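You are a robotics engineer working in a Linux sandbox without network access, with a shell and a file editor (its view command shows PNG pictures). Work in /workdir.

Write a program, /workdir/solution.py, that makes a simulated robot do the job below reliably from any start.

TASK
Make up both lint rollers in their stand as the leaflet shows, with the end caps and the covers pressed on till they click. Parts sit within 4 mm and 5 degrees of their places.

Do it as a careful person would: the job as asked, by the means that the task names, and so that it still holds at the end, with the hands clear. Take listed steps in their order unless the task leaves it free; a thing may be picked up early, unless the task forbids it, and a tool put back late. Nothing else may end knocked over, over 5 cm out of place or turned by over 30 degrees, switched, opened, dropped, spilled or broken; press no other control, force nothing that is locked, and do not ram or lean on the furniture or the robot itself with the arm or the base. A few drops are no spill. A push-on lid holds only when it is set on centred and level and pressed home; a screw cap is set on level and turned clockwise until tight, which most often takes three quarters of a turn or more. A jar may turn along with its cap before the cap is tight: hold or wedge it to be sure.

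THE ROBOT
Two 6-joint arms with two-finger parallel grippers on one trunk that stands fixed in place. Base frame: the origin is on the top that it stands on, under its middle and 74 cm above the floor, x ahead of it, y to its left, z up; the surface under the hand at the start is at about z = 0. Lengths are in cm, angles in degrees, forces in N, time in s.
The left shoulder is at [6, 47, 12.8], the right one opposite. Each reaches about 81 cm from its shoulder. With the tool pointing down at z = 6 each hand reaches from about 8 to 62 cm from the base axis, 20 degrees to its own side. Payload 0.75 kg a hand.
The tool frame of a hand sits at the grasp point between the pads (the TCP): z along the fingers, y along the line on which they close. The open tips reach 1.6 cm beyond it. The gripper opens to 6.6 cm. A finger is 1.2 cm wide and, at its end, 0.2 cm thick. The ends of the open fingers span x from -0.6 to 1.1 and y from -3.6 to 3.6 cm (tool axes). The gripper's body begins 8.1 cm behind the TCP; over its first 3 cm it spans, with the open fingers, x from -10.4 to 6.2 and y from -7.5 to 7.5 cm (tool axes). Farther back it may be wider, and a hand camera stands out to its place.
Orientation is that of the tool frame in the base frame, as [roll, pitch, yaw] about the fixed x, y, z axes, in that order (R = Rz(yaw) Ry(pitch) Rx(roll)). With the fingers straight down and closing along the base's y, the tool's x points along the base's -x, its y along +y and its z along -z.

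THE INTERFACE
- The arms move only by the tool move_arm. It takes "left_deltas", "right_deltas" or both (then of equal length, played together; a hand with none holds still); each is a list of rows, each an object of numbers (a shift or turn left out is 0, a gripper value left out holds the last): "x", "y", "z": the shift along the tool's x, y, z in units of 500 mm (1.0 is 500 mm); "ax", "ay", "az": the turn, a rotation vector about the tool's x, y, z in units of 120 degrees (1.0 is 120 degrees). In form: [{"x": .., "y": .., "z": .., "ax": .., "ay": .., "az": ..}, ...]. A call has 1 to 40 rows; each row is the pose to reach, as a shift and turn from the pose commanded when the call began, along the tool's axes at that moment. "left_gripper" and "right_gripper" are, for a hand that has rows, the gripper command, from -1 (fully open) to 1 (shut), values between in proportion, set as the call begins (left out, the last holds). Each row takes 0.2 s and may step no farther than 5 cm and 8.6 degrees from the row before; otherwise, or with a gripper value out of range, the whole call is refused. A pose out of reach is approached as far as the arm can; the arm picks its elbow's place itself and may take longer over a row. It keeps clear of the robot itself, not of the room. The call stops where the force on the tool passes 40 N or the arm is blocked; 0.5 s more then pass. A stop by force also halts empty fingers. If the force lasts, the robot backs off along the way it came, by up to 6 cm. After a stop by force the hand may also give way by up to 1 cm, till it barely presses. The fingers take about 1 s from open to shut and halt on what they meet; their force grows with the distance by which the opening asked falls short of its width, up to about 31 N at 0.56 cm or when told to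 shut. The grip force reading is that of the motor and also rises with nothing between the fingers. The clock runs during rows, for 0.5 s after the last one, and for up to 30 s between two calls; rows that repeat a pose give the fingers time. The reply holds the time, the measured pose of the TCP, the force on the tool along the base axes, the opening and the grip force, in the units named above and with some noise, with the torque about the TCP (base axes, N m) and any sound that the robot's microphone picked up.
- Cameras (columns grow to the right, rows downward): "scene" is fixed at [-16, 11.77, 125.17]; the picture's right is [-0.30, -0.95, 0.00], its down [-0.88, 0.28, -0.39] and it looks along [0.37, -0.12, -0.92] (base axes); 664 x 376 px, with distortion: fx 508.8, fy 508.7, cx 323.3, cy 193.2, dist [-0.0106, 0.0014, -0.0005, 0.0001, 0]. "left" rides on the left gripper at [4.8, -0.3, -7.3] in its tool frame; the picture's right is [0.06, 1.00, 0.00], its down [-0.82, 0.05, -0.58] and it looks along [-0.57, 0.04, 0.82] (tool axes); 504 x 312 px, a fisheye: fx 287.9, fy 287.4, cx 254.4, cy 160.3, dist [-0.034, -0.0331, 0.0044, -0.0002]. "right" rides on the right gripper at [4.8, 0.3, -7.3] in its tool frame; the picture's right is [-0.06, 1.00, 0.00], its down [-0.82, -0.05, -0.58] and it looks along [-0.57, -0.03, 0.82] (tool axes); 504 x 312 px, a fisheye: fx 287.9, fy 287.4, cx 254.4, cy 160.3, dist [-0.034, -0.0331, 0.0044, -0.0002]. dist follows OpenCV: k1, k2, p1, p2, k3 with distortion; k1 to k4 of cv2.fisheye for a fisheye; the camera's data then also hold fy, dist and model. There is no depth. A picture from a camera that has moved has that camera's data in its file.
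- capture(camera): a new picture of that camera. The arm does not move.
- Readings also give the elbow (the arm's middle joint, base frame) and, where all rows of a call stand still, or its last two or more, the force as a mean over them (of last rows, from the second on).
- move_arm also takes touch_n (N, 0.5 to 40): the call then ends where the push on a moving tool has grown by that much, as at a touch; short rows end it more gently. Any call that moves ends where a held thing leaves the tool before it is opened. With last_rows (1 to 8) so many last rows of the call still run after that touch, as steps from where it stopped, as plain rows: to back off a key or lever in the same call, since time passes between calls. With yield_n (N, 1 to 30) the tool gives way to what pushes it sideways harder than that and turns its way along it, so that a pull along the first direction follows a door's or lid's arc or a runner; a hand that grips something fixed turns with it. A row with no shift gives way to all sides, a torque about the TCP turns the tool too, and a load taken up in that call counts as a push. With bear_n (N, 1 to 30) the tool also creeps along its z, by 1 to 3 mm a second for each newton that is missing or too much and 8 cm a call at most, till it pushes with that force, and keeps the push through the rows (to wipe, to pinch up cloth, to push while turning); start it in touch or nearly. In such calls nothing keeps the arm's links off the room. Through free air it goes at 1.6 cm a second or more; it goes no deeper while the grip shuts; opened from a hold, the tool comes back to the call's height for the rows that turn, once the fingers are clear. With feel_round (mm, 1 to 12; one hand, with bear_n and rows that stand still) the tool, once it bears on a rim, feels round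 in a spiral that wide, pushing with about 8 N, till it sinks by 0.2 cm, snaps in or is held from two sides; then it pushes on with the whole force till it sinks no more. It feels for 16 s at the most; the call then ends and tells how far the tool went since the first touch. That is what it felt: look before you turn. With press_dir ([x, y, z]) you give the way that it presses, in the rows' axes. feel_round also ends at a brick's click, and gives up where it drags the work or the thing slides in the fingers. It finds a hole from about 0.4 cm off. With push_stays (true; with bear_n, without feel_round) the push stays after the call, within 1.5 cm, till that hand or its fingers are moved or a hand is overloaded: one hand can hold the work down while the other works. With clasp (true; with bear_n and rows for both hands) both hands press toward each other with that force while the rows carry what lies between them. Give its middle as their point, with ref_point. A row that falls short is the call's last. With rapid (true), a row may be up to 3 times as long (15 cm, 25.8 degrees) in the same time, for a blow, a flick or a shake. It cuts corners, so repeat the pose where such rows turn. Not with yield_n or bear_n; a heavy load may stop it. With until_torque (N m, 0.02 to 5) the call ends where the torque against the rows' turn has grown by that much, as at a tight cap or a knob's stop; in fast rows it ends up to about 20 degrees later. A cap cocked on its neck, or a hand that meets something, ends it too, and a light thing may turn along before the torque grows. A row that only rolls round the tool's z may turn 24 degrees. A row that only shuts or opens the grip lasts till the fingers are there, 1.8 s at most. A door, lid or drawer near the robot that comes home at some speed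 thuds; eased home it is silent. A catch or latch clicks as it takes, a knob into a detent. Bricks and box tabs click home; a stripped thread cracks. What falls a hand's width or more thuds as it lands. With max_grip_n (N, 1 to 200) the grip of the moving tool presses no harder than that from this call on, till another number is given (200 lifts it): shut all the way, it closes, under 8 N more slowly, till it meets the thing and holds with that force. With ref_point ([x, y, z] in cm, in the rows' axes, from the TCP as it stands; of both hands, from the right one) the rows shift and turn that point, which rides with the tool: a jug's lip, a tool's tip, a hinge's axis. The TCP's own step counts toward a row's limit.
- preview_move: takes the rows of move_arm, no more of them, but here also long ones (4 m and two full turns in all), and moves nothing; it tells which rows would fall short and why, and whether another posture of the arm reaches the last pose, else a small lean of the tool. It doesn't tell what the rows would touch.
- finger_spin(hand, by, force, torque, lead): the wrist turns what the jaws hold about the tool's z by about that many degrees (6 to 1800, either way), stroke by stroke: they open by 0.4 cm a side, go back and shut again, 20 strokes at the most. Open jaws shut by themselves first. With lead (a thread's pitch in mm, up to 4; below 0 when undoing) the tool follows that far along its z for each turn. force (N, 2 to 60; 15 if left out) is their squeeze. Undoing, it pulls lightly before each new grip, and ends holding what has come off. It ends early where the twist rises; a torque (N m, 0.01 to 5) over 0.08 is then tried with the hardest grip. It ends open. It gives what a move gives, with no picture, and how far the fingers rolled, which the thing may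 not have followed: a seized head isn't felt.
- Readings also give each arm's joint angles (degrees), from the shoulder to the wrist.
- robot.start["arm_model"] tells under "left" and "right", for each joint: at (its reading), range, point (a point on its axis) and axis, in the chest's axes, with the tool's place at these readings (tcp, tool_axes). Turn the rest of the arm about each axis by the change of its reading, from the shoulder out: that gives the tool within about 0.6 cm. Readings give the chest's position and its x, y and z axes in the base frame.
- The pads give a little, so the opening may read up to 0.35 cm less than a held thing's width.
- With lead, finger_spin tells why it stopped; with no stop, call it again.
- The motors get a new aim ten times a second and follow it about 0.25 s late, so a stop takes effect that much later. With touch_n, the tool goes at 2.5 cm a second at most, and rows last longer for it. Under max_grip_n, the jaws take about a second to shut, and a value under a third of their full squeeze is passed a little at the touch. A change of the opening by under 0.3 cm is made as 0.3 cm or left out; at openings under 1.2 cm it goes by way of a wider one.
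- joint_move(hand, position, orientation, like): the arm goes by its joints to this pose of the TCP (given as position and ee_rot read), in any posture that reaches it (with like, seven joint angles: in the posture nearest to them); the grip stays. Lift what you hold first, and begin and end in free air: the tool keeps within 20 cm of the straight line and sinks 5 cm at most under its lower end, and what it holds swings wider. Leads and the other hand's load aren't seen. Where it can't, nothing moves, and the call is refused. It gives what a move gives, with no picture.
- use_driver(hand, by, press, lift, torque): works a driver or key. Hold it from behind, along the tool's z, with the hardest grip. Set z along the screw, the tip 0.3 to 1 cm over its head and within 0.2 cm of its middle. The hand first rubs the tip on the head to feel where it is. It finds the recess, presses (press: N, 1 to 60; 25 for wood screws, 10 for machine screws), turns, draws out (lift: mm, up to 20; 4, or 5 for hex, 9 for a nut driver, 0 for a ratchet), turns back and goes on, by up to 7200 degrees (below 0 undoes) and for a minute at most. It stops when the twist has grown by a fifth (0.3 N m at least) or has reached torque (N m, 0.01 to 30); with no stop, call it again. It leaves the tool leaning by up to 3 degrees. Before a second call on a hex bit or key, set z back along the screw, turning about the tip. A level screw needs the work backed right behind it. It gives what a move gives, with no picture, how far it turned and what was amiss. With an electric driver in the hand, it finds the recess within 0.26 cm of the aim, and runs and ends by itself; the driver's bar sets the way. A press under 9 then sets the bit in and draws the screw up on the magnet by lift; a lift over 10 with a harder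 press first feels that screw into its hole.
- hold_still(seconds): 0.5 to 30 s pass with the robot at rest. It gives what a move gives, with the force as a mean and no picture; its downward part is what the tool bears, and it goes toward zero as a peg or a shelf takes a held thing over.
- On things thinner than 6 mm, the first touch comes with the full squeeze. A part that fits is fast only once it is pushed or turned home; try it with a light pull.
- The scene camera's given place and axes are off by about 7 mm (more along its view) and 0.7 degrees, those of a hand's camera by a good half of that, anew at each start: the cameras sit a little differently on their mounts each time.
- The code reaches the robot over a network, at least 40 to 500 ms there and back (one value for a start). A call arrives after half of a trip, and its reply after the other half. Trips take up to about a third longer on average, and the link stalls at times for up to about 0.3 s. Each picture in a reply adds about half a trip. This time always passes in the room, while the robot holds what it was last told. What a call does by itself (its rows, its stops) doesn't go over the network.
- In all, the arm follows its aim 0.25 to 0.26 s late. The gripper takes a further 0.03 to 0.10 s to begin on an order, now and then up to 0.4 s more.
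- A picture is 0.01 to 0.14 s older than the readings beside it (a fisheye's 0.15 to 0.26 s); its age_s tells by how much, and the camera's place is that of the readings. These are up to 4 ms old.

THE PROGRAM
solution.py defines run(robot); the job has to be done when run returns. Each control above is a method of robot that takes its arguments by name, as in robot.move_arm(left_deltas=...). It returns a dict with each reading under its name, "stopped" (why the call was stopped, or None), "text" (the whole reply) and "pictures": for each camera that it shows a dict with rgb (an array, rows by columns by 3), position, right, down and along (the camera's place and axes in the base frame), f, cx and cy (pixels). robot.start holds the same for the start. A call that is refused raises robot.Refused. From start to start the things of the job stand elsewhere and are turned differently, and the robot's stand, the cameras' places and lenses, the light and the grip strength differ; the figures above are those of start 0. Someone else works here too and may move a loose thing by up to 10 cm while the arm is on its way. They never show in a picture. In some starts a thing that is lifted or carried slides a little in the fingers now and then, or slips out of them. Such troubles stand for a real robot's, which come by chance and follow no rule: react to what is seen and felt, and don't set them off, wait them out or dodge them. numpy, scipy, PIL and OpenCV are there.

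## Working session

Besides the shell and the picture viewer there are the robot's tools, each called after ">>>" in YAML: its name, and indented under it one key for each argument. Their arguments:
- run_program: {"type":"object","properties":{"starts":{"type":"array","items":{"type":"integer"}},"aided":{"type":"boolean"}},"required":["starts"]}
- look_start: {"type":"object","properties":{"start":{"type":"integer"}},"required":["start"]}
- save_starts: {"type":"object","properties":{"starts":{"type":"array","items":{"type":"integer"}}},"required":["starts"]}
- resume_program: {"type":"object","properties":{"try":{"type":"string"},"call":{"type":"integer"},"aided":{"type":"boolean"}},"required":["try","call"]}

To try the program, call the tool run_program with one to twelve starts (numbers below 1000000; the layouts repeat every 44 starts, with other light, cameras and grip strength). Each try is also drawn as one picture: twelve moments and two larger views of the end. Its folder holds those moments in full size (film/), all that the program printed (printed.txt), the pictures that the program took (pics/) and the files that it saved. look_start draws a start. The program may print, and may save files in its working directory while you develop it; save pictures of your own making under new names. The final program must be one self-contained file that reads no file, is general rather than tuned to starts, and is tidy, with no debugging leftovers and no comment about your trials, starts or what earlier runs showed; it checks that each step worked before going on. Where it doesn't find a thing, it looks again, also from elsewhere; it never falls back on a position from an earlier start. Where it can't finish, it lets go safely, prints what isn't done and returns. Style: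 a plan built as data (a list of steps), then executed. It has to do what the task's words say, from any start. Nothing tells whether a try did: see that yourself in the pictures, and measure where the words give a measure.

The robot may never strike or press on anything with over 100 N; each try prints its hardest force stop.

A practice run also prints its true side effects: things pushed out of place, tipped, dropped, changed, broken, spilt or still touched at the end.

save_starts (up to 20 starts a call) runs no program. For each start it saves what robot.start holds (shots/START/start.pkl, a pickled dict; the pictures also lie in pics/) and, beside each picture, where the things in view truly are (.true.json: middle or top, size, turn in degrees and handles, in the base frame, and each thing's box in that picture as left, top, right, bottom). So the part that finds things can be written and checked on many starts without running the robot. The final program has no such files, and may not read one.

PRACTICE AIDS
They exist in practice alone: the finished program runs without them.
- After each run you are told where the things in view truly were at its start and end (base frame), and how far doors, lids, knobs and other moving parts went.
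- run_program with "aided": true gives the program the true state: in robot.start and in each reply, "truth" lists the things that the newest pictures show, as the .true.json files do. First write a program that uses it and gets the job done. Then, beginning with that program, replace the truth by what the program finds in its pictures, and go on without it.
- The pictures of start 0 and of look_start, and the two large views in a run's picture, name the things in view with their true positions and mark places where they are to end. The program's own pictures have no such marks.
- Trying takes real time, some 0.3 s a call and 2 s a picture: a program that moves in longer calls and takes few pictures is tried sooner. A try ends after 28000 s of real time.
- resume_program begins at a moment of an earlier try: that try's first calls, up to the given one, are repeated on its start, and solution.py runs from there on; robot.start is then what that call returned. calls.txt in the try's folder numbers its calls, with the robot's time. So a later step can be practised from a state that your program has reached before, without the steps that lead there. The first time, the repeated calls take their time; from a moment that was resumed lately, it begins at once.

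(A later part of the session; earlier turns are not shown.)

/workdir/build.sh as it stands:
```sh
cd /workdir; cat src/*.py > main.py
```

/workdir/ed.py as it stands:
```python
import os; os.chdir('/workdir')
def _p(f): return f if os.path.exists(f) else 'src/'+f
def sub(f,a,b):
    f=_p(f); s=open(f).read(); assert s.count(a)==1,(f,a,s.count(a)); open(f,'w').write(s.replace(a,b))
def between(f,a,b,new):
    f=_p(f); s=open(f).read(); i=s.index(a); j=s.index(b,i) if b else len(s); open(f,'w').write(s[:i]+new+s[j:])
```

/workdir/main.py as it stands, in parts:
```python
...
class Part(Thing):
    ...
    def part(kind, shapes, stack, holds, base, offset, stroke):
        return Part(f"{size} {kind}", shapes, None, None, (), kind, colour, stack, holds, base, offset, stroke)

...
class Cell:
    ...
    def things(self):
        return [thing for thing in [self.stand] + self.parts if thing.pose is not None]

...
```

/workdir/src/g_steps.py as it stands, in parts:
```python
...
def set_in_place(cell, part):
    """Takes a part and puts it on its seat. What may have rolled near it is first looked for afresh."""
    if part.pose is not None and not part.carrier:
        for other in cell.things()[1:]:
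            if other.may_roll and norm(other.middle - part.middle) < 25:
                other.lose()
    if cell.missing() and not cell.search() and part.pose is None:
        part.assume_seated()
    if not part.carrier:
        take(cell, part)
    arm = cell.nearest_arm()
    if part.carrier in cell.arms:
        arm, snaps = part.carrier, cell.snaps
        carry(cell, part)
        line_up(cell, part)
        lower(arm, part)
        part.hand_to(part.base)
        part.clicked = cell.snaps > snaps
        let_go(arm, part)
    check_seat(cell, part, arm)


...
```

```bash
cd /workdir && python3 - <<'E'
from ed import *
sub('g_steps.py','''        for other in cell.things()[1:]:
            if other.may_roll and norm(other.middle - part.middle) < 25:
''','''        middle = part.middle
        for other in cell.things()[1:]:
            if other.may_roll and norm(other.middle - middle) < 25:
''')
E
sh build.sh; python3 rep.py '026*' | grep -v "found no way there" | cut -c1-170; for s in 85 79; do sed -n '/begin set the large handle/,/begin set the large roll/p' runs/026_start$s/log.txt | grep -v refused | cut -c1-150 | awk '/ fit /{if(p~/ fit /&&$1==q)next}{print;p=$0;q=$1}' | head -42; done
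```

```text
## runs/026_start73
  #472 inhand large cap shift [ 0.22  0.01 -0.24] turn [-0.96  5.05  0.45]
  #567 inhand small cap shift [ 0.1   0.09 -0.24] turn [-1.34  5.04 -0.36]
   clicks 22 20
## runs/026_start74
  #499 inhand small cap shift [ 0.11 -0.02 -0.03] turn [ 5.05 -4.29  3.54]
  #515 inhand small cap shift [ 0.02  0.03 -0.02] turn [-3.73  5.98 -2.22]
   clicks 26 24
## runs/026_start75
  #327 inhand large roll shift [ 2.31 -0.03  0.72] turn [ 0.07  0.47 -0.25]
  #583 inhand small cap shift [-0.01 -0.01 -0.2 ] turn [2.41 5.62 0.65]
   clicks 23 20
## runs/026_start76
  #464 inhand large cap shift [ 0.05 -0.02 -0.26] turn [0.51 6.74 0.14]
Could not set the large cap in its place: the large cap cannot be put in as it is held.
  #538 inhand large cap shift [ 0.24 -0.03 -0.03] turn [ 2.07 10.59  0.97]
  #666 inhand small cap shift [0.19 0.01 0.21] turn [-0.43  5.11  0.11]
   clicks 21 17
## runs/026_start77
Could not set the small handle in its place: the small handle did not go on.
   clicks 28 27
## runs/026_start78
   clicks 19 14
## runs/026_start79
 #198 move_arm TEXT ['stopped in row 8 (left hand): the held thing left the tool; the commanded pose is now the measured one']
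Could not set the large handle in its place: the large handle has left the fingers.
 #231 joint_move TEXT ['stopped (left hand): the held thing left the tool; the commanded pose is now the measured one']
   clicks 13 33
## runs/026_start80
  #550 inhand small cap shift [ 0.01  0.02 -0.23] turn [ 0.66  5.99 -0.31]
   clicks 20 13
## runs/026_start81
  #560 inhand small cap shift [ 0.16  0.04 -0.28] turn [-0.45 -8.37  0.12]
   clicks 21 18
## runs/026_start82
     small roll MISSING
 #221 move_arm TEXT ['stopped in row 7 (left hand): the held thing left the tool; the commanded pose is now the measured one']
Could not set the large handle in its place: the large handle has left the fingers.
  #555 fit small cap 0.00 moved 0.00 cm 0.0 deg true [43.8, -3.9, 1.6] tilt 0 (#555) err [-3.87  7.71 -0.  ] mis 
Could not set the small cap in its place: the left arm cannot reach that far.
   clicks 27 21
## runs/026_start85
 #206 move_arm TEXT ['stopped in row 7 (left hand): the held thing left the tool; the commanded pose is now the measured one']
Could not set the large handle in its place: the large handle has left the fingers.
   clicks 23 14
## runs/026_start86
 #208 move_arm TEXT ['stopped in row 8 (left hand): the held thing left the tool; the commanded pose is now the measured one']
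Could not set the large handle in its place: the large handle has left the fingers.
   clicks 10 24
== #190 t=253 begin set the large handle in its place
  grasp left h 13.5 pitch 15 cam over tool z [-0.26  0.   -0.97] open 4.640000000000001 0.2 s
  #197 fit large handle 0.65 moved 0.02 cm 0.2 deg true [32.3, 25.9, 4.2] tilt 90 (#197) err [ 0.08  0.   -0.11] mis 
  #198 slide reach [-0.87 -0.04 -3.25] left [-0.06  0.02 -0.11] 0.1 deg F [1.6 0.1 4.1] w 4.6
  #200 fit large handle 0.65 moved 0.06 cm 0.2 deg true [32.3, 25.9, 4.2] tilt 90 (#200) err [ 0.02 -0.01 -0.12] mis 
  #201 slide creep [-0.28  0.01 -0.86] left [-0.04 -0.1   0.01] 0.3 deg F [ 2.6 -0.7  3.3] w 4.6
  #202 slide creep [-0.27 -0.06 -0.86] left [ 0.04  0.1  -0.06] 0.1 deg F [ 2.  -0.3  4.6] w 4.6
  #203 slide creep [-0.21  0.04 -0.87] left [-0.1   0.01  0.08] 0.2 deg F [ 2.7 -1.1  3. ] w 4.6
  #204 slide creep [-0.28  0.02 -0.84] left [ 0.11 -0.   -0.09] 0.2 deg F [ 1.7 -0.8  4.3] w 4.6
  #206 move_arm TEXT ['stopped in row 7 (left hand): the held thing left the tool; the commanded pose is now the measured one']
Could not set the large handle in its place: the large handle has left the fingers.
== #208 t=279 begin set the large handle in its place
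  #222 identify 3 views 1 s
     large handle [32.84 26.15  4.06] axis [1.   0.   0.01] true [32.5, 26.0, 4.2] tilt 90 (#222) err [ 0.08 -0.08 -0.13]
  grasp left h 13.5 pitch 15 cam over tool z [-0.25 -0.   -0.97] open 4.640000000000001 0.3 s
  #229 fit large handle 0.65 moved 0.02 cm 0.0 deg true [32.5, 26.0, 4.2] tilt 90 (#229) err [ 0.07 -0.09 -0.14] mis 
  #230 slide reach [-0.9  -0.05 -3.15] left [ 0.03  0.07 -0.12] 0.5 deg F [2.2 0.3 5.2] w 4.6
  #232 fit large handle 0.64 moved 0.10 cm 0.1 deg true [32.5, 26.0, 4.2] tilt 90 (#232) err [-0.03 -0.09 -0.14] mis 
  #233 slide creep [-0.23  0.05 -0.87] left [-0.12 -0.03 -0.05] 0.2 deg F [ 0.8 -0.8  3.4] w 4.6
  #234 slide creep [-0.29  0.   -0.85] left [-0.02 -0.11 -0.19] 0.1 deg F [ 1.8 -0.2  4.8] w 4.6
  #235 slide creep [-0.24 -0.06 -0.87] left [0.03 0.15 0.05] 0.3 deg F [ 1.6 -0.5  4.7] w 4.6
  #236 slide creep [-0.22  0.06 -0.87] left [0.07 0.01 0.02] 0.1 deg F [2.  0.2 4.5] w 4.6
  #237 slide creep [ 0.01  0.03 -0.14] left [0.03 0.01 0.03] 0.1 deg F [ 2.5 -1.1  4.2] w 4.6
  #239 slide take [0. 0. 7.] left [-0.17 -0.08  0.1 ] 0.4 deg F [-0.1 -0.4 -6.5] w 2.5
  #259 inhand large handle shift [ 0.24  0.02 -0.27] turn [ 0.05 -0.09  0.17]
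  #259 fit large handle 0.69 moved 0.05 cm 0.1 deg true [30.0, 4.3, 18.9] tilt 1 (#259) err [-0.02 -0.07 -0.01] mis [0.58 6.62 0.76]
  #260 slide reach [ 0.11 -0.39 -1.69] left [-0.14  0.21 -0.61] 0.6 deg F [ 1.4 -0.6  3.8] w 2.5
  #261 slide reach [-0.14  0.21 -0.61] left [ 0.13 -0.02  0.18] 0.3 deg F [ 0.3 -1.4  4.1] w 2.5
  #262 slide creep [ 0.08 -0.01 -0.4 ] left [-0.05 -0.04  0.03] 0.2 deg F [-0.8 -0.4  3. ] w 2.5
  #263 slide creep [ 0.   -0.03 -0.4 ] left [-0.04 -0.    0.02] 0.5 deg F [ 0.1 -1.6  3.6] w 2.5
  #264 slide creep [-0.02 -0.01 -0.4 ] left [-0.1  -0.02 -0.02] 0.4 deg F [2.6 0.3 3.1] w 2.5
  #265 slide creep [-0.07 -0.02 -0.4 ] left [0.01 0.07 0.01] 0.1 deg F [1.5 0.2 3.4] w 2.5
  #266 slide creep [-0.03  0.03 -0.4 ] left [ 0.06 -0.02 -0.09] 0.1 deg F [ 1.3 -1.3  3.7] w 2.5
  #267 slide creep [ 0.03 -0.   -0.4 ] left [-0.   -0.02  0.04] 0.1 deg F [ 1.1 -1.3  4.3] w 2.5
  #268 slide creep [ 0.01 -0.01 -0.4 ] left [ 0.05 -0.03 -0.02] 0.1 deg F [ 0.9 -1.6  3. ] w 2.5
  #269 slide creep [ 0.04 -0.02 -0.4 ] left [0.04 0.01 0.05] 0.1 deg F [-0.8  0.1  3.8] w 2.5
  #270 slide creep [ 0.04  0.   -0.4 ] left [ 0.01 -0.03 -0.06] 0.2 deg F [ 0.9 -2.8  3.5] w 2.5
  #271 slide creep [ 0.02 -0.02 -0.4 ] left [-0.02 -0.    0.01] 0.1 deg F [ 0.9 -0.9  4.4] w 2.5
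  #272 slide creep [-0.   -0.01 -0.4 ] left [-0.07 -0.02  0.04] 0.3 deg F [0.6 0.8 2.9] w 2.5
  #273 slide creep [-0.05 -0.01 -0.13] left [-0.04 -0.03 -0.08] 0.2 deg F [ 1.3 -0.2  4. ] w 2.5
  #275 slide let_go [1.19 6.66 1.79] left [ 0.04  0.12 -0.02] 0.2 deg F [ 7.3 -6.3 -3.1] w 4.6
  #280 fit large handle 0.60 moved 0.09 cm 0.4 deg true [30.1, 3.8, 12.3] tilt 0 (#280) err [-0.03 -0.03 -0.05] mis [ 0.01 -0.02  0.24]
== #176 t=228 begin set the large handle in its place
  grasp left h 13.5 pitch 15 cam over tool z [-0.26 -0.   -0.97] open 4.640000000000001 0.2 s
  #187 fit large handle 0.70 moved 0.04 cm 0.1 deg true [32.3, 25.9, 4.2] tilt 90 (#187) err [ 0.04  0.04 -0.09] mis 
  #188 slide reach [-0.91 -0.1  -3.16] left [-0.03  0.09 -0.22] 0.3 deg F [ 2.4 -0.8  4.1] w 4.68
  #190 fit large handle 0.70 moved 0.10 cm 0.2 deg true [32.3, 25.9, 4.2] tilt 90 (#190) err [-0.03  0.   -0.15] mis 
  #191 slide creep [-0.26  0.06 -0.86] left [ 0.01 -0.05 -0.06] 0.3 deg F [ 2.4 -1.4  3.1] w 4.68
  #192 slide creep [-0.23 -0.01 -0.87] left [-0.08 -0.01 -0.12] 0.2 deg F [ 1.9 -0.5  3.8] w 4.68
  #193 slide creep [-0.25 -0.01 -0.86] left [-0.07  0.03  0.01] 0.1 deg F [ 1.6 -0.3  4.5] w 4.68
  #194 slide creep [-0.28  0.01 -0.86] left [-0.06  0.05 -0.08] 0.2 deg F [ 2.7 -0.2  4.1] w 4.68
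  #195 slide creep [-0.11  0.04 -0.26] left [ 0.09 -0.08  0.15] 0.2 deg F [1.6 0.5 4.6] w 4.68
  #196 slide reach [ 0.06 -0.06  0.16] left [ 0.07 -0.02  0.11] 0.3 deg F [-8.9  5.6 -0.7] w 4.68
  #198 move_arm TEXT ['stopped in row 8 (left hand): the held thing left the tool; the commanded pose is now the measured one']
Could not set the large handle in its place: the large handle has left the fingers.
== #200 t=260 begin set the large handle in its place
  #214 identify 3 views 1 s
     large handle [32.   26.01  4.07] axis [ 1.  0. -0.] true [32.4, 26.0, 4.2] tilt 90 (#214) err [ 0.12 -0.03 -0.12]
  grasp left h 13.5 pitch 15 cam over tool z [-0.26 -0.   -0.97] open 4.640000000000001 0.2 s
  #220 fit large handle 0.70 moved 0.09 cm 0.1 deg true [32.4, 26.0, 4.2] tilt 90 (#220) err [ 0.04  0.01 -0.14] mis 
  #221 slide reach [-0.95 -0.03 -3.26] left [0.04 0.03 0.02] 0.1 deg F [ 3.3 -1.3  3.8] w 4.59
  #223 fit large handle 0.71 moved 0.11 cm 0.1 deg true [32.4, 26.0, 4.2] tilt 90 (#223) err [-0.06 -0.01 -0.16] mis 
  #224 slide creep [-0.28  0.02 -0.86] left [-0.13  0.06 -0.09] 0.3 deg F [ 2.  -0.4  3.8] w 4.59
  #225 slide creep [-0.31  0.04 -0.85] left [ 0.1  -0.03 -0.04] 0.2 deg F [ 2.8 -0.6  2.6] w 4.59
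  #226 slide creep [-0.2  -0.   -0.88] left [-0.05  0.05 -0.09] 0.5 deg F [ 2.2 -0.6  2.9] w 4.59
  #227 slide creep [-0.23  0.03 -0.87] left [-0.06 -0.05 -0.04] 0.2 deg F [ 2.3 -0.3  3.5] w 4.59
  #228 slide creep [-0.06 -0.02 -0.11] left [-0.   -0.01  0.05] 0.1 deg F [ 2.6 -0.8  4.3] w 4.59
  #230 slide take [0. 0. 7.] left [0.02 0.01 0.26] 0.5 deg F [-0.3 -1.3 -6.2] w 2.49
  #231 joint_move TEXT ['stopped (left hand): the held thing left the tool; the commanded pose is now the measured one']
Could not set the large handle in its place: the large handle has left the fingers.
== #233 t=302 begin set the large handle in its place
  #244 identify 3 views 1 s
     large handle [32.5  24.76  3.51] axis [0.97 0.19 0.13] true [32.9, 24.7, 3.6] tilt 83 (#244) err [ 0.11  0.01 -0.08]
  grasp left h 13.5 pitch 15 cam over tool z [-0.13 -0.03 -0.99] open 4.640000000000001 0.2 s
  #248 fit large handle 0.69 moved 0.13 cm 0.0 deg true [32.9, 24.7, 3.6] tilt 83 (#248) err [-0.02 -0.   -0.09] mis 
  #249 slide reach [-0.49 -0.16 -3.35] left [-0.12  0.   -0.18] 0.2 deg F [ 1.4 -0.4  4.1] w 4.59
  #251 fit large handle 0.69 moved 0.05 cm 0.1 deg true [32.9, 24.7, 3.6] tilt 83 (#251) err [-0.05 -0.01 -0.11] mis 
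  #252 slide creep [-0.18 -0.02 -0.88] left [-0.01 -0.01  0.15] 0.3 deg F [0.7 0.  4.6] w 4.59
  #253 slide creep [-0.15 -0.03 -0.89] left [-0.02 -0.11 -0.03] 0.2 deg F [ 2.  -1.2  4.2] w 4.59
  #254 slide creep [-0.14 -0.09 -0.89] left [ 0.09  0.09 -0.16] 0.1 deg F [0.9 0.1 4.7] w 4.59
  #255 slide creep [-0.06  0.01 -0.9 ] left [-0.01 -0.    0.09] 0.1 deg F [ 0.8 -0.3  3.7] w 4.59
  #257 slide take [0. 0. 7.] left [-0.02  0.03  0.26] 0.2 deg F [ 1.3 -1.1 -6.5] w 2.49
  #275 inhand large handle shift [ 0.16  0.   -0.1 ] turn [0.02 0.11 0.09]
  #275 fit large handle 0.61 moved 0.03 cm 0.2 deg true [30.1, 4.0, 18.8] tilt 1 (#275) err [-0.04  0.07 -0.02] mis [0.37 6.51 0.55]
```

```bash
cd /workdir && ls && wc -l src/*.py main.py && cat solution.py && cat build.sh
```

```text
__pycache__
build.sh
cal2.pkl
cal2.py
cam0.py
col.py
design.py
dev.py
dev_survey.py
ed.py
fake.py
fr.py
fr2.py
g.npy
kin.py
main.py
mont.py
mv.py
my
off1.py
off2.py
off3.py
off4.py
ov.py
pics
prof.py
prof2.py
refit.py
rep.py
runs
shots
solution.py
src
src_017
src_021
start0
t1.py
t10.py
t11.py
t12.py
t13.py
t14.py
t15.py
t16.py
t17.py
t18.py
t19.py
t2.py
t20.py
t21.py
t22.py
t23.py
t24.py
t25.py
t26.py
t27.py
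t28.py
t29.py
t3.py
t30.py
t31.py
t4.py
t5.py
t6.py
t7.py
t8.py
t9.py
tools_truth.py
   197 src/a_geom.py
   253 src/b_things.py
   308 src/c_view.py
   291 src/d_arm.py
   192 src/e_cell.py
    91 src/f_grasp.py
   244 src/g_steps.py
    67 src/h_plan.py
  1643 main.py
  3286 total
import sys; sys.path.insert(0,'/workdir')
import dev
def run(robot): dev.whole(robot)
cd /workdir; cat src/*.py > main.py
```

```bash
cd /workdir && cat src/a_geom.py src/b_things.py
```

```text
"""Makes up two lint rollers in their stand: handles, sticky rolls, end caps, covers.

Both arms are first calibrated against the work mat and the stand. Then one hand takes
each part while the camera of the other measures it against the place where it belongs.
Lengths are in cm; poses are 4 x 4 matrices in the base frame.
"""
import contextlib
import itertools
import warnings
from dataclasses import dataclass

import cv2
import numpy as np
from numpy.linalg import inv, norm
from scipy.optimize import least_squares
from scipy.spatial import ConvexHull
from scipy.spatial.transform import Rotation

X, Y, Z = np.eye(3)
rad, deg = np.radians, np.degrees


class Trouble(Exception):
    """A step did not go as it should."""


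class Stopped(Trouble):
    """The robot ended a move early."""


# ---------------------------------------------------------------- geometry

def about(axis, angle):
    """Turn(s) about coordinate axis 0, 1 or 2."""
    i, j = (axis + 1) % 3, (axis + 2) % 3
    pose = np.zeros(np.shape(angle) + (4, 4))
    pose[..., axis, axis] = pose[..., 3, 3] = 1
    pose[..., i, i] = pose[..., j, j] = np.cos(angle)
    pose[..., j, i], pose[..., i, j] = np.sin(angle), -np.sin(angle)
    return pose


def shift(vector):
    pose = about(0, np.zeros(np.shape(vector)[:-1]))
    pose[..., :3, 3] = vector
    return pose


def twist(six):
    """Pose from a shift and a rotation vector."""
    pose = shift(six[:3])
    pose[:3, :3] = cv2.Rodrigues(np.array(six[3:], float))[0]
    return pose


def untwist(pose):
    return np.r_[pose[:3, 3], Rotation.from_matrix(pose[:3, :3]).as_rotvec()]


def place(pose, points):
    return np.asarray(points, float) @ np.swapaxes(pose[..., :3, :3], -1, -2) + (
        pose[..., None, :3, 3] if pose.ndim > 2 else pose[:3, 3])


def gap(start, end):
    """Shift and turn, along the base axes, that take one pose to another."""
    return np.r_[end[:3, 3] - start[:3, 3], untwist(end @ inv(start))[3:]]


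def moved(pose, six):
    """A pose shifted, and turned about its own origin, along the base axes."""
    return shift(pose[:3, 3]) @ twist(six) @ shift(-pose[:3, 3]) @ pose


def in_line(pose, axis):
    """The pose nearest to the first that has the origin and the z of the second."""
    cross = np.cross(pose[:3, 2], axis[:3, 2])
    angle = np.arctan2(norm(cross), pose[:3, 2] @ axis[:3, 2])
    return moved(pose, np.r_[axis[:3, 3] - pose[:3, 3], angle * unit(cross)])


def aimed(azimuth, pitch, roll=0):
    """Tool axes pointing to an azimuth, so far below level; at roll 0 the camera is underneath."""
    return about(2, rad(azimuth)) @ about(1, rad(90 + np.asarray(pitch))) @ about(2, rad(roll))


def unit(vectors):
    return vectors / (norm(vectors, axis=-1, keepdims=True) + 1e-12)


def ring(count):
    angles = np.arange(count) * 2 * np.pi / count
    return np.c_[np.cos(angles), np.sin(angles), np.zeros(count)]


def ramp(value, low, high):
    return np.clip((value - low) / (high - low), 0, 1)


# ---------------------------------------------------------------- the robot's build

SHOULDERS = {"left": (6, 47, 12.8), "right": (6, -47, 12.8)}
UPPER_ARM, FOREARM, HAND = np.array([5.955, 0, 30]), 30, 19.98
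JOINT_RANGE = rad([[-160, -95, 25, -165, -98, -165], [160, 64, 165, 165, 112, 165]])
JOINT_LEVERS = np.array([50, 50, 45, 14, 24, 12])
JOINT_SLACK = rad([0.1, 0.9, 0.35, 0.12, 0.12, 0.1])  # how far friction lets a joint trail its aim
JOINT_STIFFNESS = 100 * np.array([150, 220, 330, 80, 150, 80])  # N cm a radian
FULL_OPENING = 6.6
# A finger in sections: z, least and most x, inner and outer y beyond half the opening.
FINGER = np.array([[1.6, -0.35, 0.8, 0, 0.25], [-4, -2.6, 2.6, 0.5, 2.6],
                   [-5.5, -3.1, 3.2, 0.65, 2.8], [-8.1, -2.3, 2.3, 0.7, 2.8]])
# Balls (x, y, z, radius) that hold the rest of the hand, the forearm and the upper arm.
HAND_BALLS = np.array([[x, y, -9.4, 1.8] for x in (-1.1, 1.1) for y in np.linspace(-6.5, 6.5, 6)]
                      + [[5.3, 0, -8.3, 1.3], [3.3, 0, -9.2, 1], [-9, 0, -12, 3.2], [-5, 0, -13, 2.2],
                         [0, 0, -12.5, 3.5], [0, 0, -16, 3.8], [0, 0, -20, 3.8]])
FOREARM_BALLS = np.array([[0, 0, z, 3.6] for z in np.linspace(0, 26, 7)])
UPPER_BALLS = np.array([[0, 0, z, 4.5] for z in np.linspace(9, 30, 4)])


def links(joints):
    """Poses of upper arm, forearm and tool, from the shoulder."""
    q = np.moveaxis(joints, -1, 0)
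    upper = about(2, q[0]) @ about(1, q[1])
    fore = upper @ shift(UPPER_ARM) @ about(1, q[2])
    wrist = fore @ shift(FOREARM * Z) @ about(2, q[3]) @ about(1, q[4]) @ about(2, q[5])
    return upper, fore, wrist @ shift(HAND * Z)


def postures(tool):
    """Joint angles for tool pose(s), for both bends of the wrist; NaN out of reach."""
    x, y, z = np.moveaxis(tool[..., :3, 3] - HAND * tool[..., :3, 2], -1, 0)
    upper, crank = norm(UPPER_ARM), np.arctan2(UPPER_ARM[0], UPPER_ARM[2])
    cosine = (x * x + y * y + z * z - upper ** 2 - FOREARM ** 2) / (2 * upper * FOREARM)
    bend = np.arccos(np.where(abs(cosine) < 1, cosine, np.nan))
    waist, elbow = np.arctan2(y, x), bend + crank
    shoulder = (np.arctan2(np.hypot(x, y), z) - crank
                - np.arctan2(FOREARM * np.sin(bend), upper + FOREARM * cosine))
    m = about(1, -shoulder - elbow) @ about(2, -waist) @ tool
    return np.array([np.stack([waist, shoulder, elbow, np.arctan2(s * m[..., 1, 2], s * m[..., 0, 2]),
                               s * np.arccos(np.clip(m[..., 2, 2], -1, 1)),
                               np.arctan2(s * m[..., 2, 1], -s * m[..., 2, 0])], -1) for s in (1, -1)])


def joint_distance(a, b):
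    """Roughly how far the hand sweeps between postures."""
    return norm((a - b) * JOINT_LEVERS, axis=-1)


def jacobian(joints):
    """For each joint, how the tool shifts and turns with it."""
    return np.array([gap(links(joints)[2], links(joints + 1e-4 * step)[2]) / 1e-4 for step in np.eye(6)])


def finger_corners(opening, side):
    return np.array([[x, side * (opening / 2 + y), row[0]]
                     for row in FINGER for x in row[1:3] for y in row[3:]])


def finger_balls(opening):
    """Balls along both edges of both fingers, from the tips back."""
    balls = []
    for z in (1.4, 0.7, -0.1, -1.1, -2.4, -4, -5.5, -7.2):
        x0, x1, y0, y1 = (np.interp(-z, -FINGER[:, 0], column) for column in FINGER.T[1:])
        radius = (y1 - y0) / 2 + 0.05
        balls += [[x, side * (opening + y0 + y1) / 2, z, radius]
                  for x in (x0 + 0.8 * radius, x1 - 0.8 * radius) for side in (1, -1)]
    return np.array(balls)


def placed_balls(pose, balls):
    centres = place(pose, balls[:, :3])
    return np.concatenate([centres, np.broadcast_to(balls[:, 3:], centres.shape[:-1] + (1,))], -1)


def ball_gaps(balls, others):
    """For each ball, its distance from the nearest of the others."""
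    apart = norm(balls[..., :, None, :3] - others[..., None, :, :3], axis=-1)
    return (apart - others[..., None, :, 3]).min(-1) - balls[..., 3]


@dataclass
class Block:
    """A box, or a cylinder along its z, that the arms keep off."""
    pose: np.ndarray
    half: tuple
    round: bool = False

    def distance(self, points):
        x, y, z = np.moveaxis(abs(place(inv(self.pose), points)), -1, 0)
        a, b, c = self.half
        beyond = np.array([np.hypot(x, y) - a, z - c] if self.round else [x - a, y - b, z - c])
        return norm(np.maximum(beyond, 0), axis=0) + np.minimum(beyond.max(0), 0)


def clearances(balls, blocks):
    """The free space between each block and each ball."""
    return np.array([block.distance(balls[..., :3]) for block in blocks]) - balls[..., 3]


# ---------------------------------------------------------------- the things

class Lathe:
    """A turned shape: (radius, height) pairs from the bottom up. With a bore, only its near side shows."""

    def __init__(self, colour, profile, bore=0.0, at=(0, 0, 0), opaque=True):
        self.colour, self.bore, self.at, self.opaque = colour, bore, np.array(at, float), opaque
        self.profile = np.array(profile, float)
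        cones = np.c_[self.profile[:-1], self.profile[1:]]
        self.cones = cones[cones[:, 3] > cones[:, 1]]
        corners = profile + ([(bore, profile[0][1]), (bore, profile[-1][1])] if bore else [])
        self.circles = np.vstack([ring(int(22 * r) + 8) * r + h * Z for r, h in corners])

    def crossed(self, eye, points):
        """Whether the line from the eye to each point passes through the shape."""
        eye, rays = eye - self.at, points - eye
        r0, h0, r1, h1 = self.cones.T
        rise = rays[:, 2:] + 1e-9
        ends = np.array([(h0 - eye[2]) / rise, (h1 - eye[2]) / rise])
        first, last = np.maximum(ends.min(0), 0), np.minimum(ends.max(0), 1)
        slope = (r1 - r0) / (h1 - h0)
        radius, growth = r0 + slope * (eye[2] - h0), slope * rise
        square, mixed = (rays[:, :2] ** 2).sum(1)[:, None], (rays[:, :2] @ eye[:2])[:, None]
        t = np.array([first, last, np.clip((radius * growth - mixed) / (square - growth ** 2), first, last)])
        off_axis = np.sqrt(abs(eye[:2] @ eye[:2] + 2 * mixed * t + square * t * t))
        return ((last > first) & (off_axis < radius + growth * t).any(0) & (off_axis > self.bore).any(0)).any(1)

    def outline(self, eye):
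        """Points of the silhouette, and the outward direction at each, square to the line of sight."""
        local = eye - self.at
        points, tangents = [self.circles], [np.cross(Z, self.circles)]
        for r0, h0, r1, h1 in self.cones:
            cosine = (r0 + (r1 - r0) / (h1 - h0) * (local[2] - h0)) / norm(local[:2])
            if abs(cosine) < 1 and h1 - h0 > 0.25:
                for angle in np.arctan2(local[1], local[0]) + np.array([1, -1]) * np.arccos(cosine):
                    a, b = place(about(2, angle), [[r0, 0, h0], [r1, 0, h1]])
                    points.append(np.linspace(a, b, int((h1 - h0) / 0.3) + 3)[1:-1])
                    tangents.append(np.tile(b - a, (len(points[-1]), 1)))
        points = np.vstack(points) + self.at
        across = unit(np.cross(points - eye, np.vstack(tangents)))
        behind, ahead = (self.crossed(eye, eye + 9 * (points + step * across - eye)) for step in (-0.012, 0.012))
        edge = behind != ahead
        sight = unit(eye - points)
        if np.ptp(self.profile[:, 1]) < 0.1:
            edge &= abs(sight[:, 2]) > 0.3
        if self.bore:
            edge &= ((points[:, :2] * sight[:, :2]).sum(1) > -0.1 * self.bore) & (abs(sight[:, 2]) < 0.86)
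        return points[edge], (across * np.where(behind, 1, -1)[:, None])[edge]

    def probes(self):
        """Points in the shape, and points just outside it."""
        low, high = self.profile[[0, -1], 1]
        heights = np.linspace(low, high, int((high - low) / 1.3) + 3)[1:-1]
        radii = np.interp(heights, self.profile[:, 1], self.profile[:, 0])[:, None, None]
        lifts, spokes = heights[:, None, None] * Z, ring(12 if self.bore else 6)
        inside = np.maximum(0.65 * radii, self.bore) * spokes + lifts
        outside = np.vstack([*((radii + 1.1) * spokes + lifts), 0.5 * spokes + (low - 1.2) * Z,
                             0.5 * spokes + (high + 1.2) * Z])
        return inside.reshape(-1, 3), outside


class Plate:
    """The rim of a level rectangle with round corners."""

    opaque = False

    def __init__(self, colour, half_x, half_y, height, corner, spacing):
        self.colour = colour
        points, normals = [], []
        for quarter in range(4):
            a, b = np.array([half_x, half_y])[::(-1) ** quarter] - corner
            side = np.arange(-b + spacing / 2, b, spacing)
            arc = place(about(2, rad(np.arange(9, 90, 18))), [X])[:, 0][:5 * (corner > 0)]
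            turn = about(2, quarter * np.pi / 2)
            points.append(place(turn, np.vstack([(a + corner) * X + side[:, None] * Y, [a, b, 0] + corner * arc])))
            normals.append(place(turn, np.vstack([np.tile(X, (len(side), 1)), arc])))
        self.points, self.normals = np.vstack(points) + height * Z, np.vstack(normals)

    def outline(self, eye):
        across = unit(np.cross(self.points - eye, np.cross(Z, self.normals)))
        return self.points, across * np.sign((across * self.normals).sum(1))[:, None]


@dataclass(eq=False)
class Thing:
    """Something that can be seen. If an arm or another thing carries it, its pose is relative to that."""
    name: str
    shapes: list
    pose: np.ndarray = None
    carrier: object = None
    screens: tuple = ()  # shapes that only count for what they hide

    def pose_in(self, view):
        return self.carrier.pose_in(view) @ self.pose if self.carrier else self.pose

    @property
    def world(self):
        return self.carrier.world @ self.pose if self.carrier else self.pose


BOARD_TOP, STAND_TOP, SOCKET_FLOOR, COLLAR_TOP, CRADLE_HEIGHT = 0.8, 1.9, 1.97, 5.7, 4.2
BOARD_HALF = np.array([16, 36])
MAT_TONE = np.array([4.35, -0.03, 0.05])
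STAND_ON_BOARD = np.array([-3, 0, 0])
SOCKETS = {"blue": np.array([0.6, 4.8, 0]), "pink": np.array([0.6, -4.83, 0])}


def make_scenery():
    radii = {"blue": 2.07, "pink": 1.83}
    collars = [Lathe(colour, [(radius, 5.03), (radius, 5.6), (radius - 0.1, COLLAR_TOP)], at=SOCKETS[colour])
               for colour, radius in radii.items()]
    sockets = [Lathe("white", [(radius - 0.2, 0), (radius - 0.2, 5.03)], at=SOCKETS[colour])
               for colour, radius in radii.items()]
    return (Thing("board", [Plate("mat", 15.37, 35.32, BOARD_TOP, 0, 1.0)]),
            Thing("stand", [Plate("white", 5, 10, STAND_TOP, 2.82, 0.6)] + collars, screens=sockets))


@dataclass
class Kind:
    """How a kind of part is handled."""
    squeeze: float  # N
    pitches: tuple  # of the fingers below level, once the part is upright
    beyond: float  # how far the fingertips pass its axis
    short: float  # how far short of its seat it may stop before it is let go
    clicks: bool


KINDS = {"handle": Kind(20, (0, 15, 30), 0.9, 0.45, False),
         "roll": Kind(10, (0, 15, 30, 45, 60), 1.0, 0.45, False),
         "cap": Kind(15, (45, 55, 65, 75, 85), 0.2, 0.45, True),
         "cover": Kind(10, (0, 15, 30, 45), 1.0, 0.85, True)}


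@dataclass(eq=False)
class Part(Thing):
    """A part of a roller. Its z points up once it is in place, with the origin at its lower end."""
    kind: str = ""
    colour: str = ""
    stack: list = None  # cylinders (radius, from, to) that hold it
    holds: tuple = ()  # heights at which it may be gripped
    base: Thing = None  # what it goes on
    offset: np.ndarray = None  # where it sits on that
    stroke: float = 0  # how far it slides to get there
    last_seen: np.ndarray = None
    fitted: bool = False
    clicked: bool = False
    upright: bool = False
    taken_from: tuple = None  # the posture over where it lay, and the tool pose there

    def __post_init__(self):
        self.radius = max(radius for radius, _, _ in self.stack)
        self.width = 2 * self.stack[-1][0]
        self.length = self.stack[-1][2]

    @property
    def seat(self):
        return self.base.world @ shift(self.offset)

    @property
    def middle(self):
        return place(self.world, self.length / 2 * Z)

    @property
    def lying(self):
        return abs(self.world[2, 2]) < 0.7

    @property
    def may_roll(self):
        return self.lying and self.kind != "handle"

    def hand_to(self, carrier):
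        self.pose, self.carrier = inv(carrier.world) @ self.world if carrier else self.world, carrier

    def lose(self):
        """Forgets where it is, so that it will be looked for."""
        self.last_seen = self.middle[:2]
        self.pose = self.carrier = None
        self.fitted = False

    def assume_seated(self):
        self.pose, self.carrier = shift(self.offset), self.base

    # ---- how it may be off: a frame on it, and the sizes of its shifts and turns along that frame's axes

    def free(self, doubt):
        lean = min(0.15, 1.5 / self.length)
        return shift(self.length / 2 * Z), doubt * np.array([1, 1, 1, lean, lean, 0])

    def resting(self, doubt):
        turn = 0.15 * norm(self.pose[:2, 2])
        return inv(self.pose) @ shift(self.middle), np.array([doubt, doubt, 0.06, 0.01, 0.01, doubt * turn])

    def seated(self):
        if self.kind == "handle":
            return np.eye(4), np.array([0.12, 0.12, 0.12, 0.02, 0.02, 0])
        return np.eye(4), np.array([0.04, 0.04, 0.04, 0, 0, 0])

    def misplacement(self):
        """How far it is beside and above its seat, and by how many degrees it leans."""
        local = inv(self.seat) @ self.world
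        return norm(local[:2, 3]), local[2, 3], deg(np.arccos(min(local[2, 2], 1)))

    def blocks(self):
        return [Block(self.world @ shift(Z * (low + high) / 2), (radius, radius, (high - low) / 2), True)
                for radius, low, high in self.stack]

    def balls(self):
        balls = []
        for radius, low, high in self.stack:
            inset = min(0.7 * radius, (high - low) / 2)
            balls += [[0, 0, h, radius] for h in np.linspace(low + inset, high - inset, int((high - low) / radius) + 1)]
        return np.array(balls)

    def rests(self):
        """The poses in which it may rest, with its middle over the origin."""
        standing, lying = [shift(0 * Z)], [(self.radius, 90)]
        if self.kind == "cover":
            standing.append(shift(self.length * Z) @ about(0, np.pi))
        elif self.kind == "handle":
            standing, lying = [], [(CRADLE_HEIGHT - BOARD_TOP, 90), (self.radius - 0.2, 97), (self.radius + 0.2, 80)]
        yaws = rad(np.arange(0, 180 if self.kind in ("roll", "cap") else 360, 30 if self.kind == "cap" else 10))
        return standing + [shift(height * Z) @ about(2, yaw) @ about(1, rad(tilt)) @ shift(-self.length / 2 * Z)
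                           for height, tilt in lying for yaw in yaws]


FLANGE_TOP, BOSS_TOP, STUD_HEIGHT, CAP_HEIGHT = 8.97, 9.6, 0.8, 1.6


def make_roller(stand, size, colour, grip, spindle, flange, length):
    """The four parts of one roller, from the radii of its handle and the length of its roll."""
    def part(kind, shapes, stack, holds, base, offset, stroke):
        return Part(f"{size} {kind}", shapes, None, None, (), kind, colour, stack, holds, base, offset, stroke)

    top, roll, cap = BOSS_TOP + length + 0.2, flange - 0.55, flange - 0.85
    profile = [(grip - 0.4, 0), (grip - 0.12, 0.2), (grip, 0.6), (grip, 4), (grip - 0.11, 5.3), (grip - 0.11, 7.2),
               (grip, 7.95), (grip + 0.33, 8.55), (flange, 8.55), (flange, FLANGE_TOP), (flange - 0.4, FLANGE_TOP),
               (flange - 0.4, 9.45), (flange - 0.55, BOSS_TOP), (spindle, BOSS_TOP), (spindle, top - 0.2),
               (spindle - 0.15, top), (0.55, top), (0.55, top + STUD_HEIGHT - 0.1), (0.45, top + STUD_HEIGHT)]
    handle = part("handle", [Lathe(colour, profile)],
                  [(grip, 0, 8.2), (flange, 8.2, BOSS_TOP), (spindle, BOSS_TOP, top + STUD_HEIGHT)],
                  (12.5, 13.5), stand, SOCKETS[colour] + SOCKET_FLOOR * Z, COLLAR_TOP - SOCKET_FLOOR)
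    core = [Lathe("core", [(spindle + 0.25, h), (spindle + 0.25, h + 0.02)], opaque=False) for h in (-0.02, length)]
    rim = Lathe(colour, [(flange, 0), (flange, 0.9)], bore=flange - 0.15)
    tube = Lathe(f"clear {colour}", [(flange - 0.15, 0.9), (flange - 0.15, length + 3)], opaque=False)
    return [handle,
            part("roll", [Lathe("paper", [(roll, 0), (roll, length)])] + core, [(roll, 0, length)],
                 (length / 2, length - 2.5), handle, BOSS_TOP * Z, top + STUD_HEIGHT - BOSS_TOP),
            part("cap", [Lathe(colour, [(cap, 0), (cap, CAP_HEIGHT - 0.2), (cap - 0.2, CAP_HEIGHT)])],
                 [(cap, 0, CAP_HEIGHT)], (0.75,), handle, top * Z, STUD_HEIGHT),
            part("cover", [rim, tube], [(flange, 0, 0.9), (flange - 0.15, 0.9, length + 3)],
                 (length / 2 + 0.5, length - 1), handle, FLANGE_TOP * Z, top + CAP_HEIGHT - FLANGE_TOP)]
```

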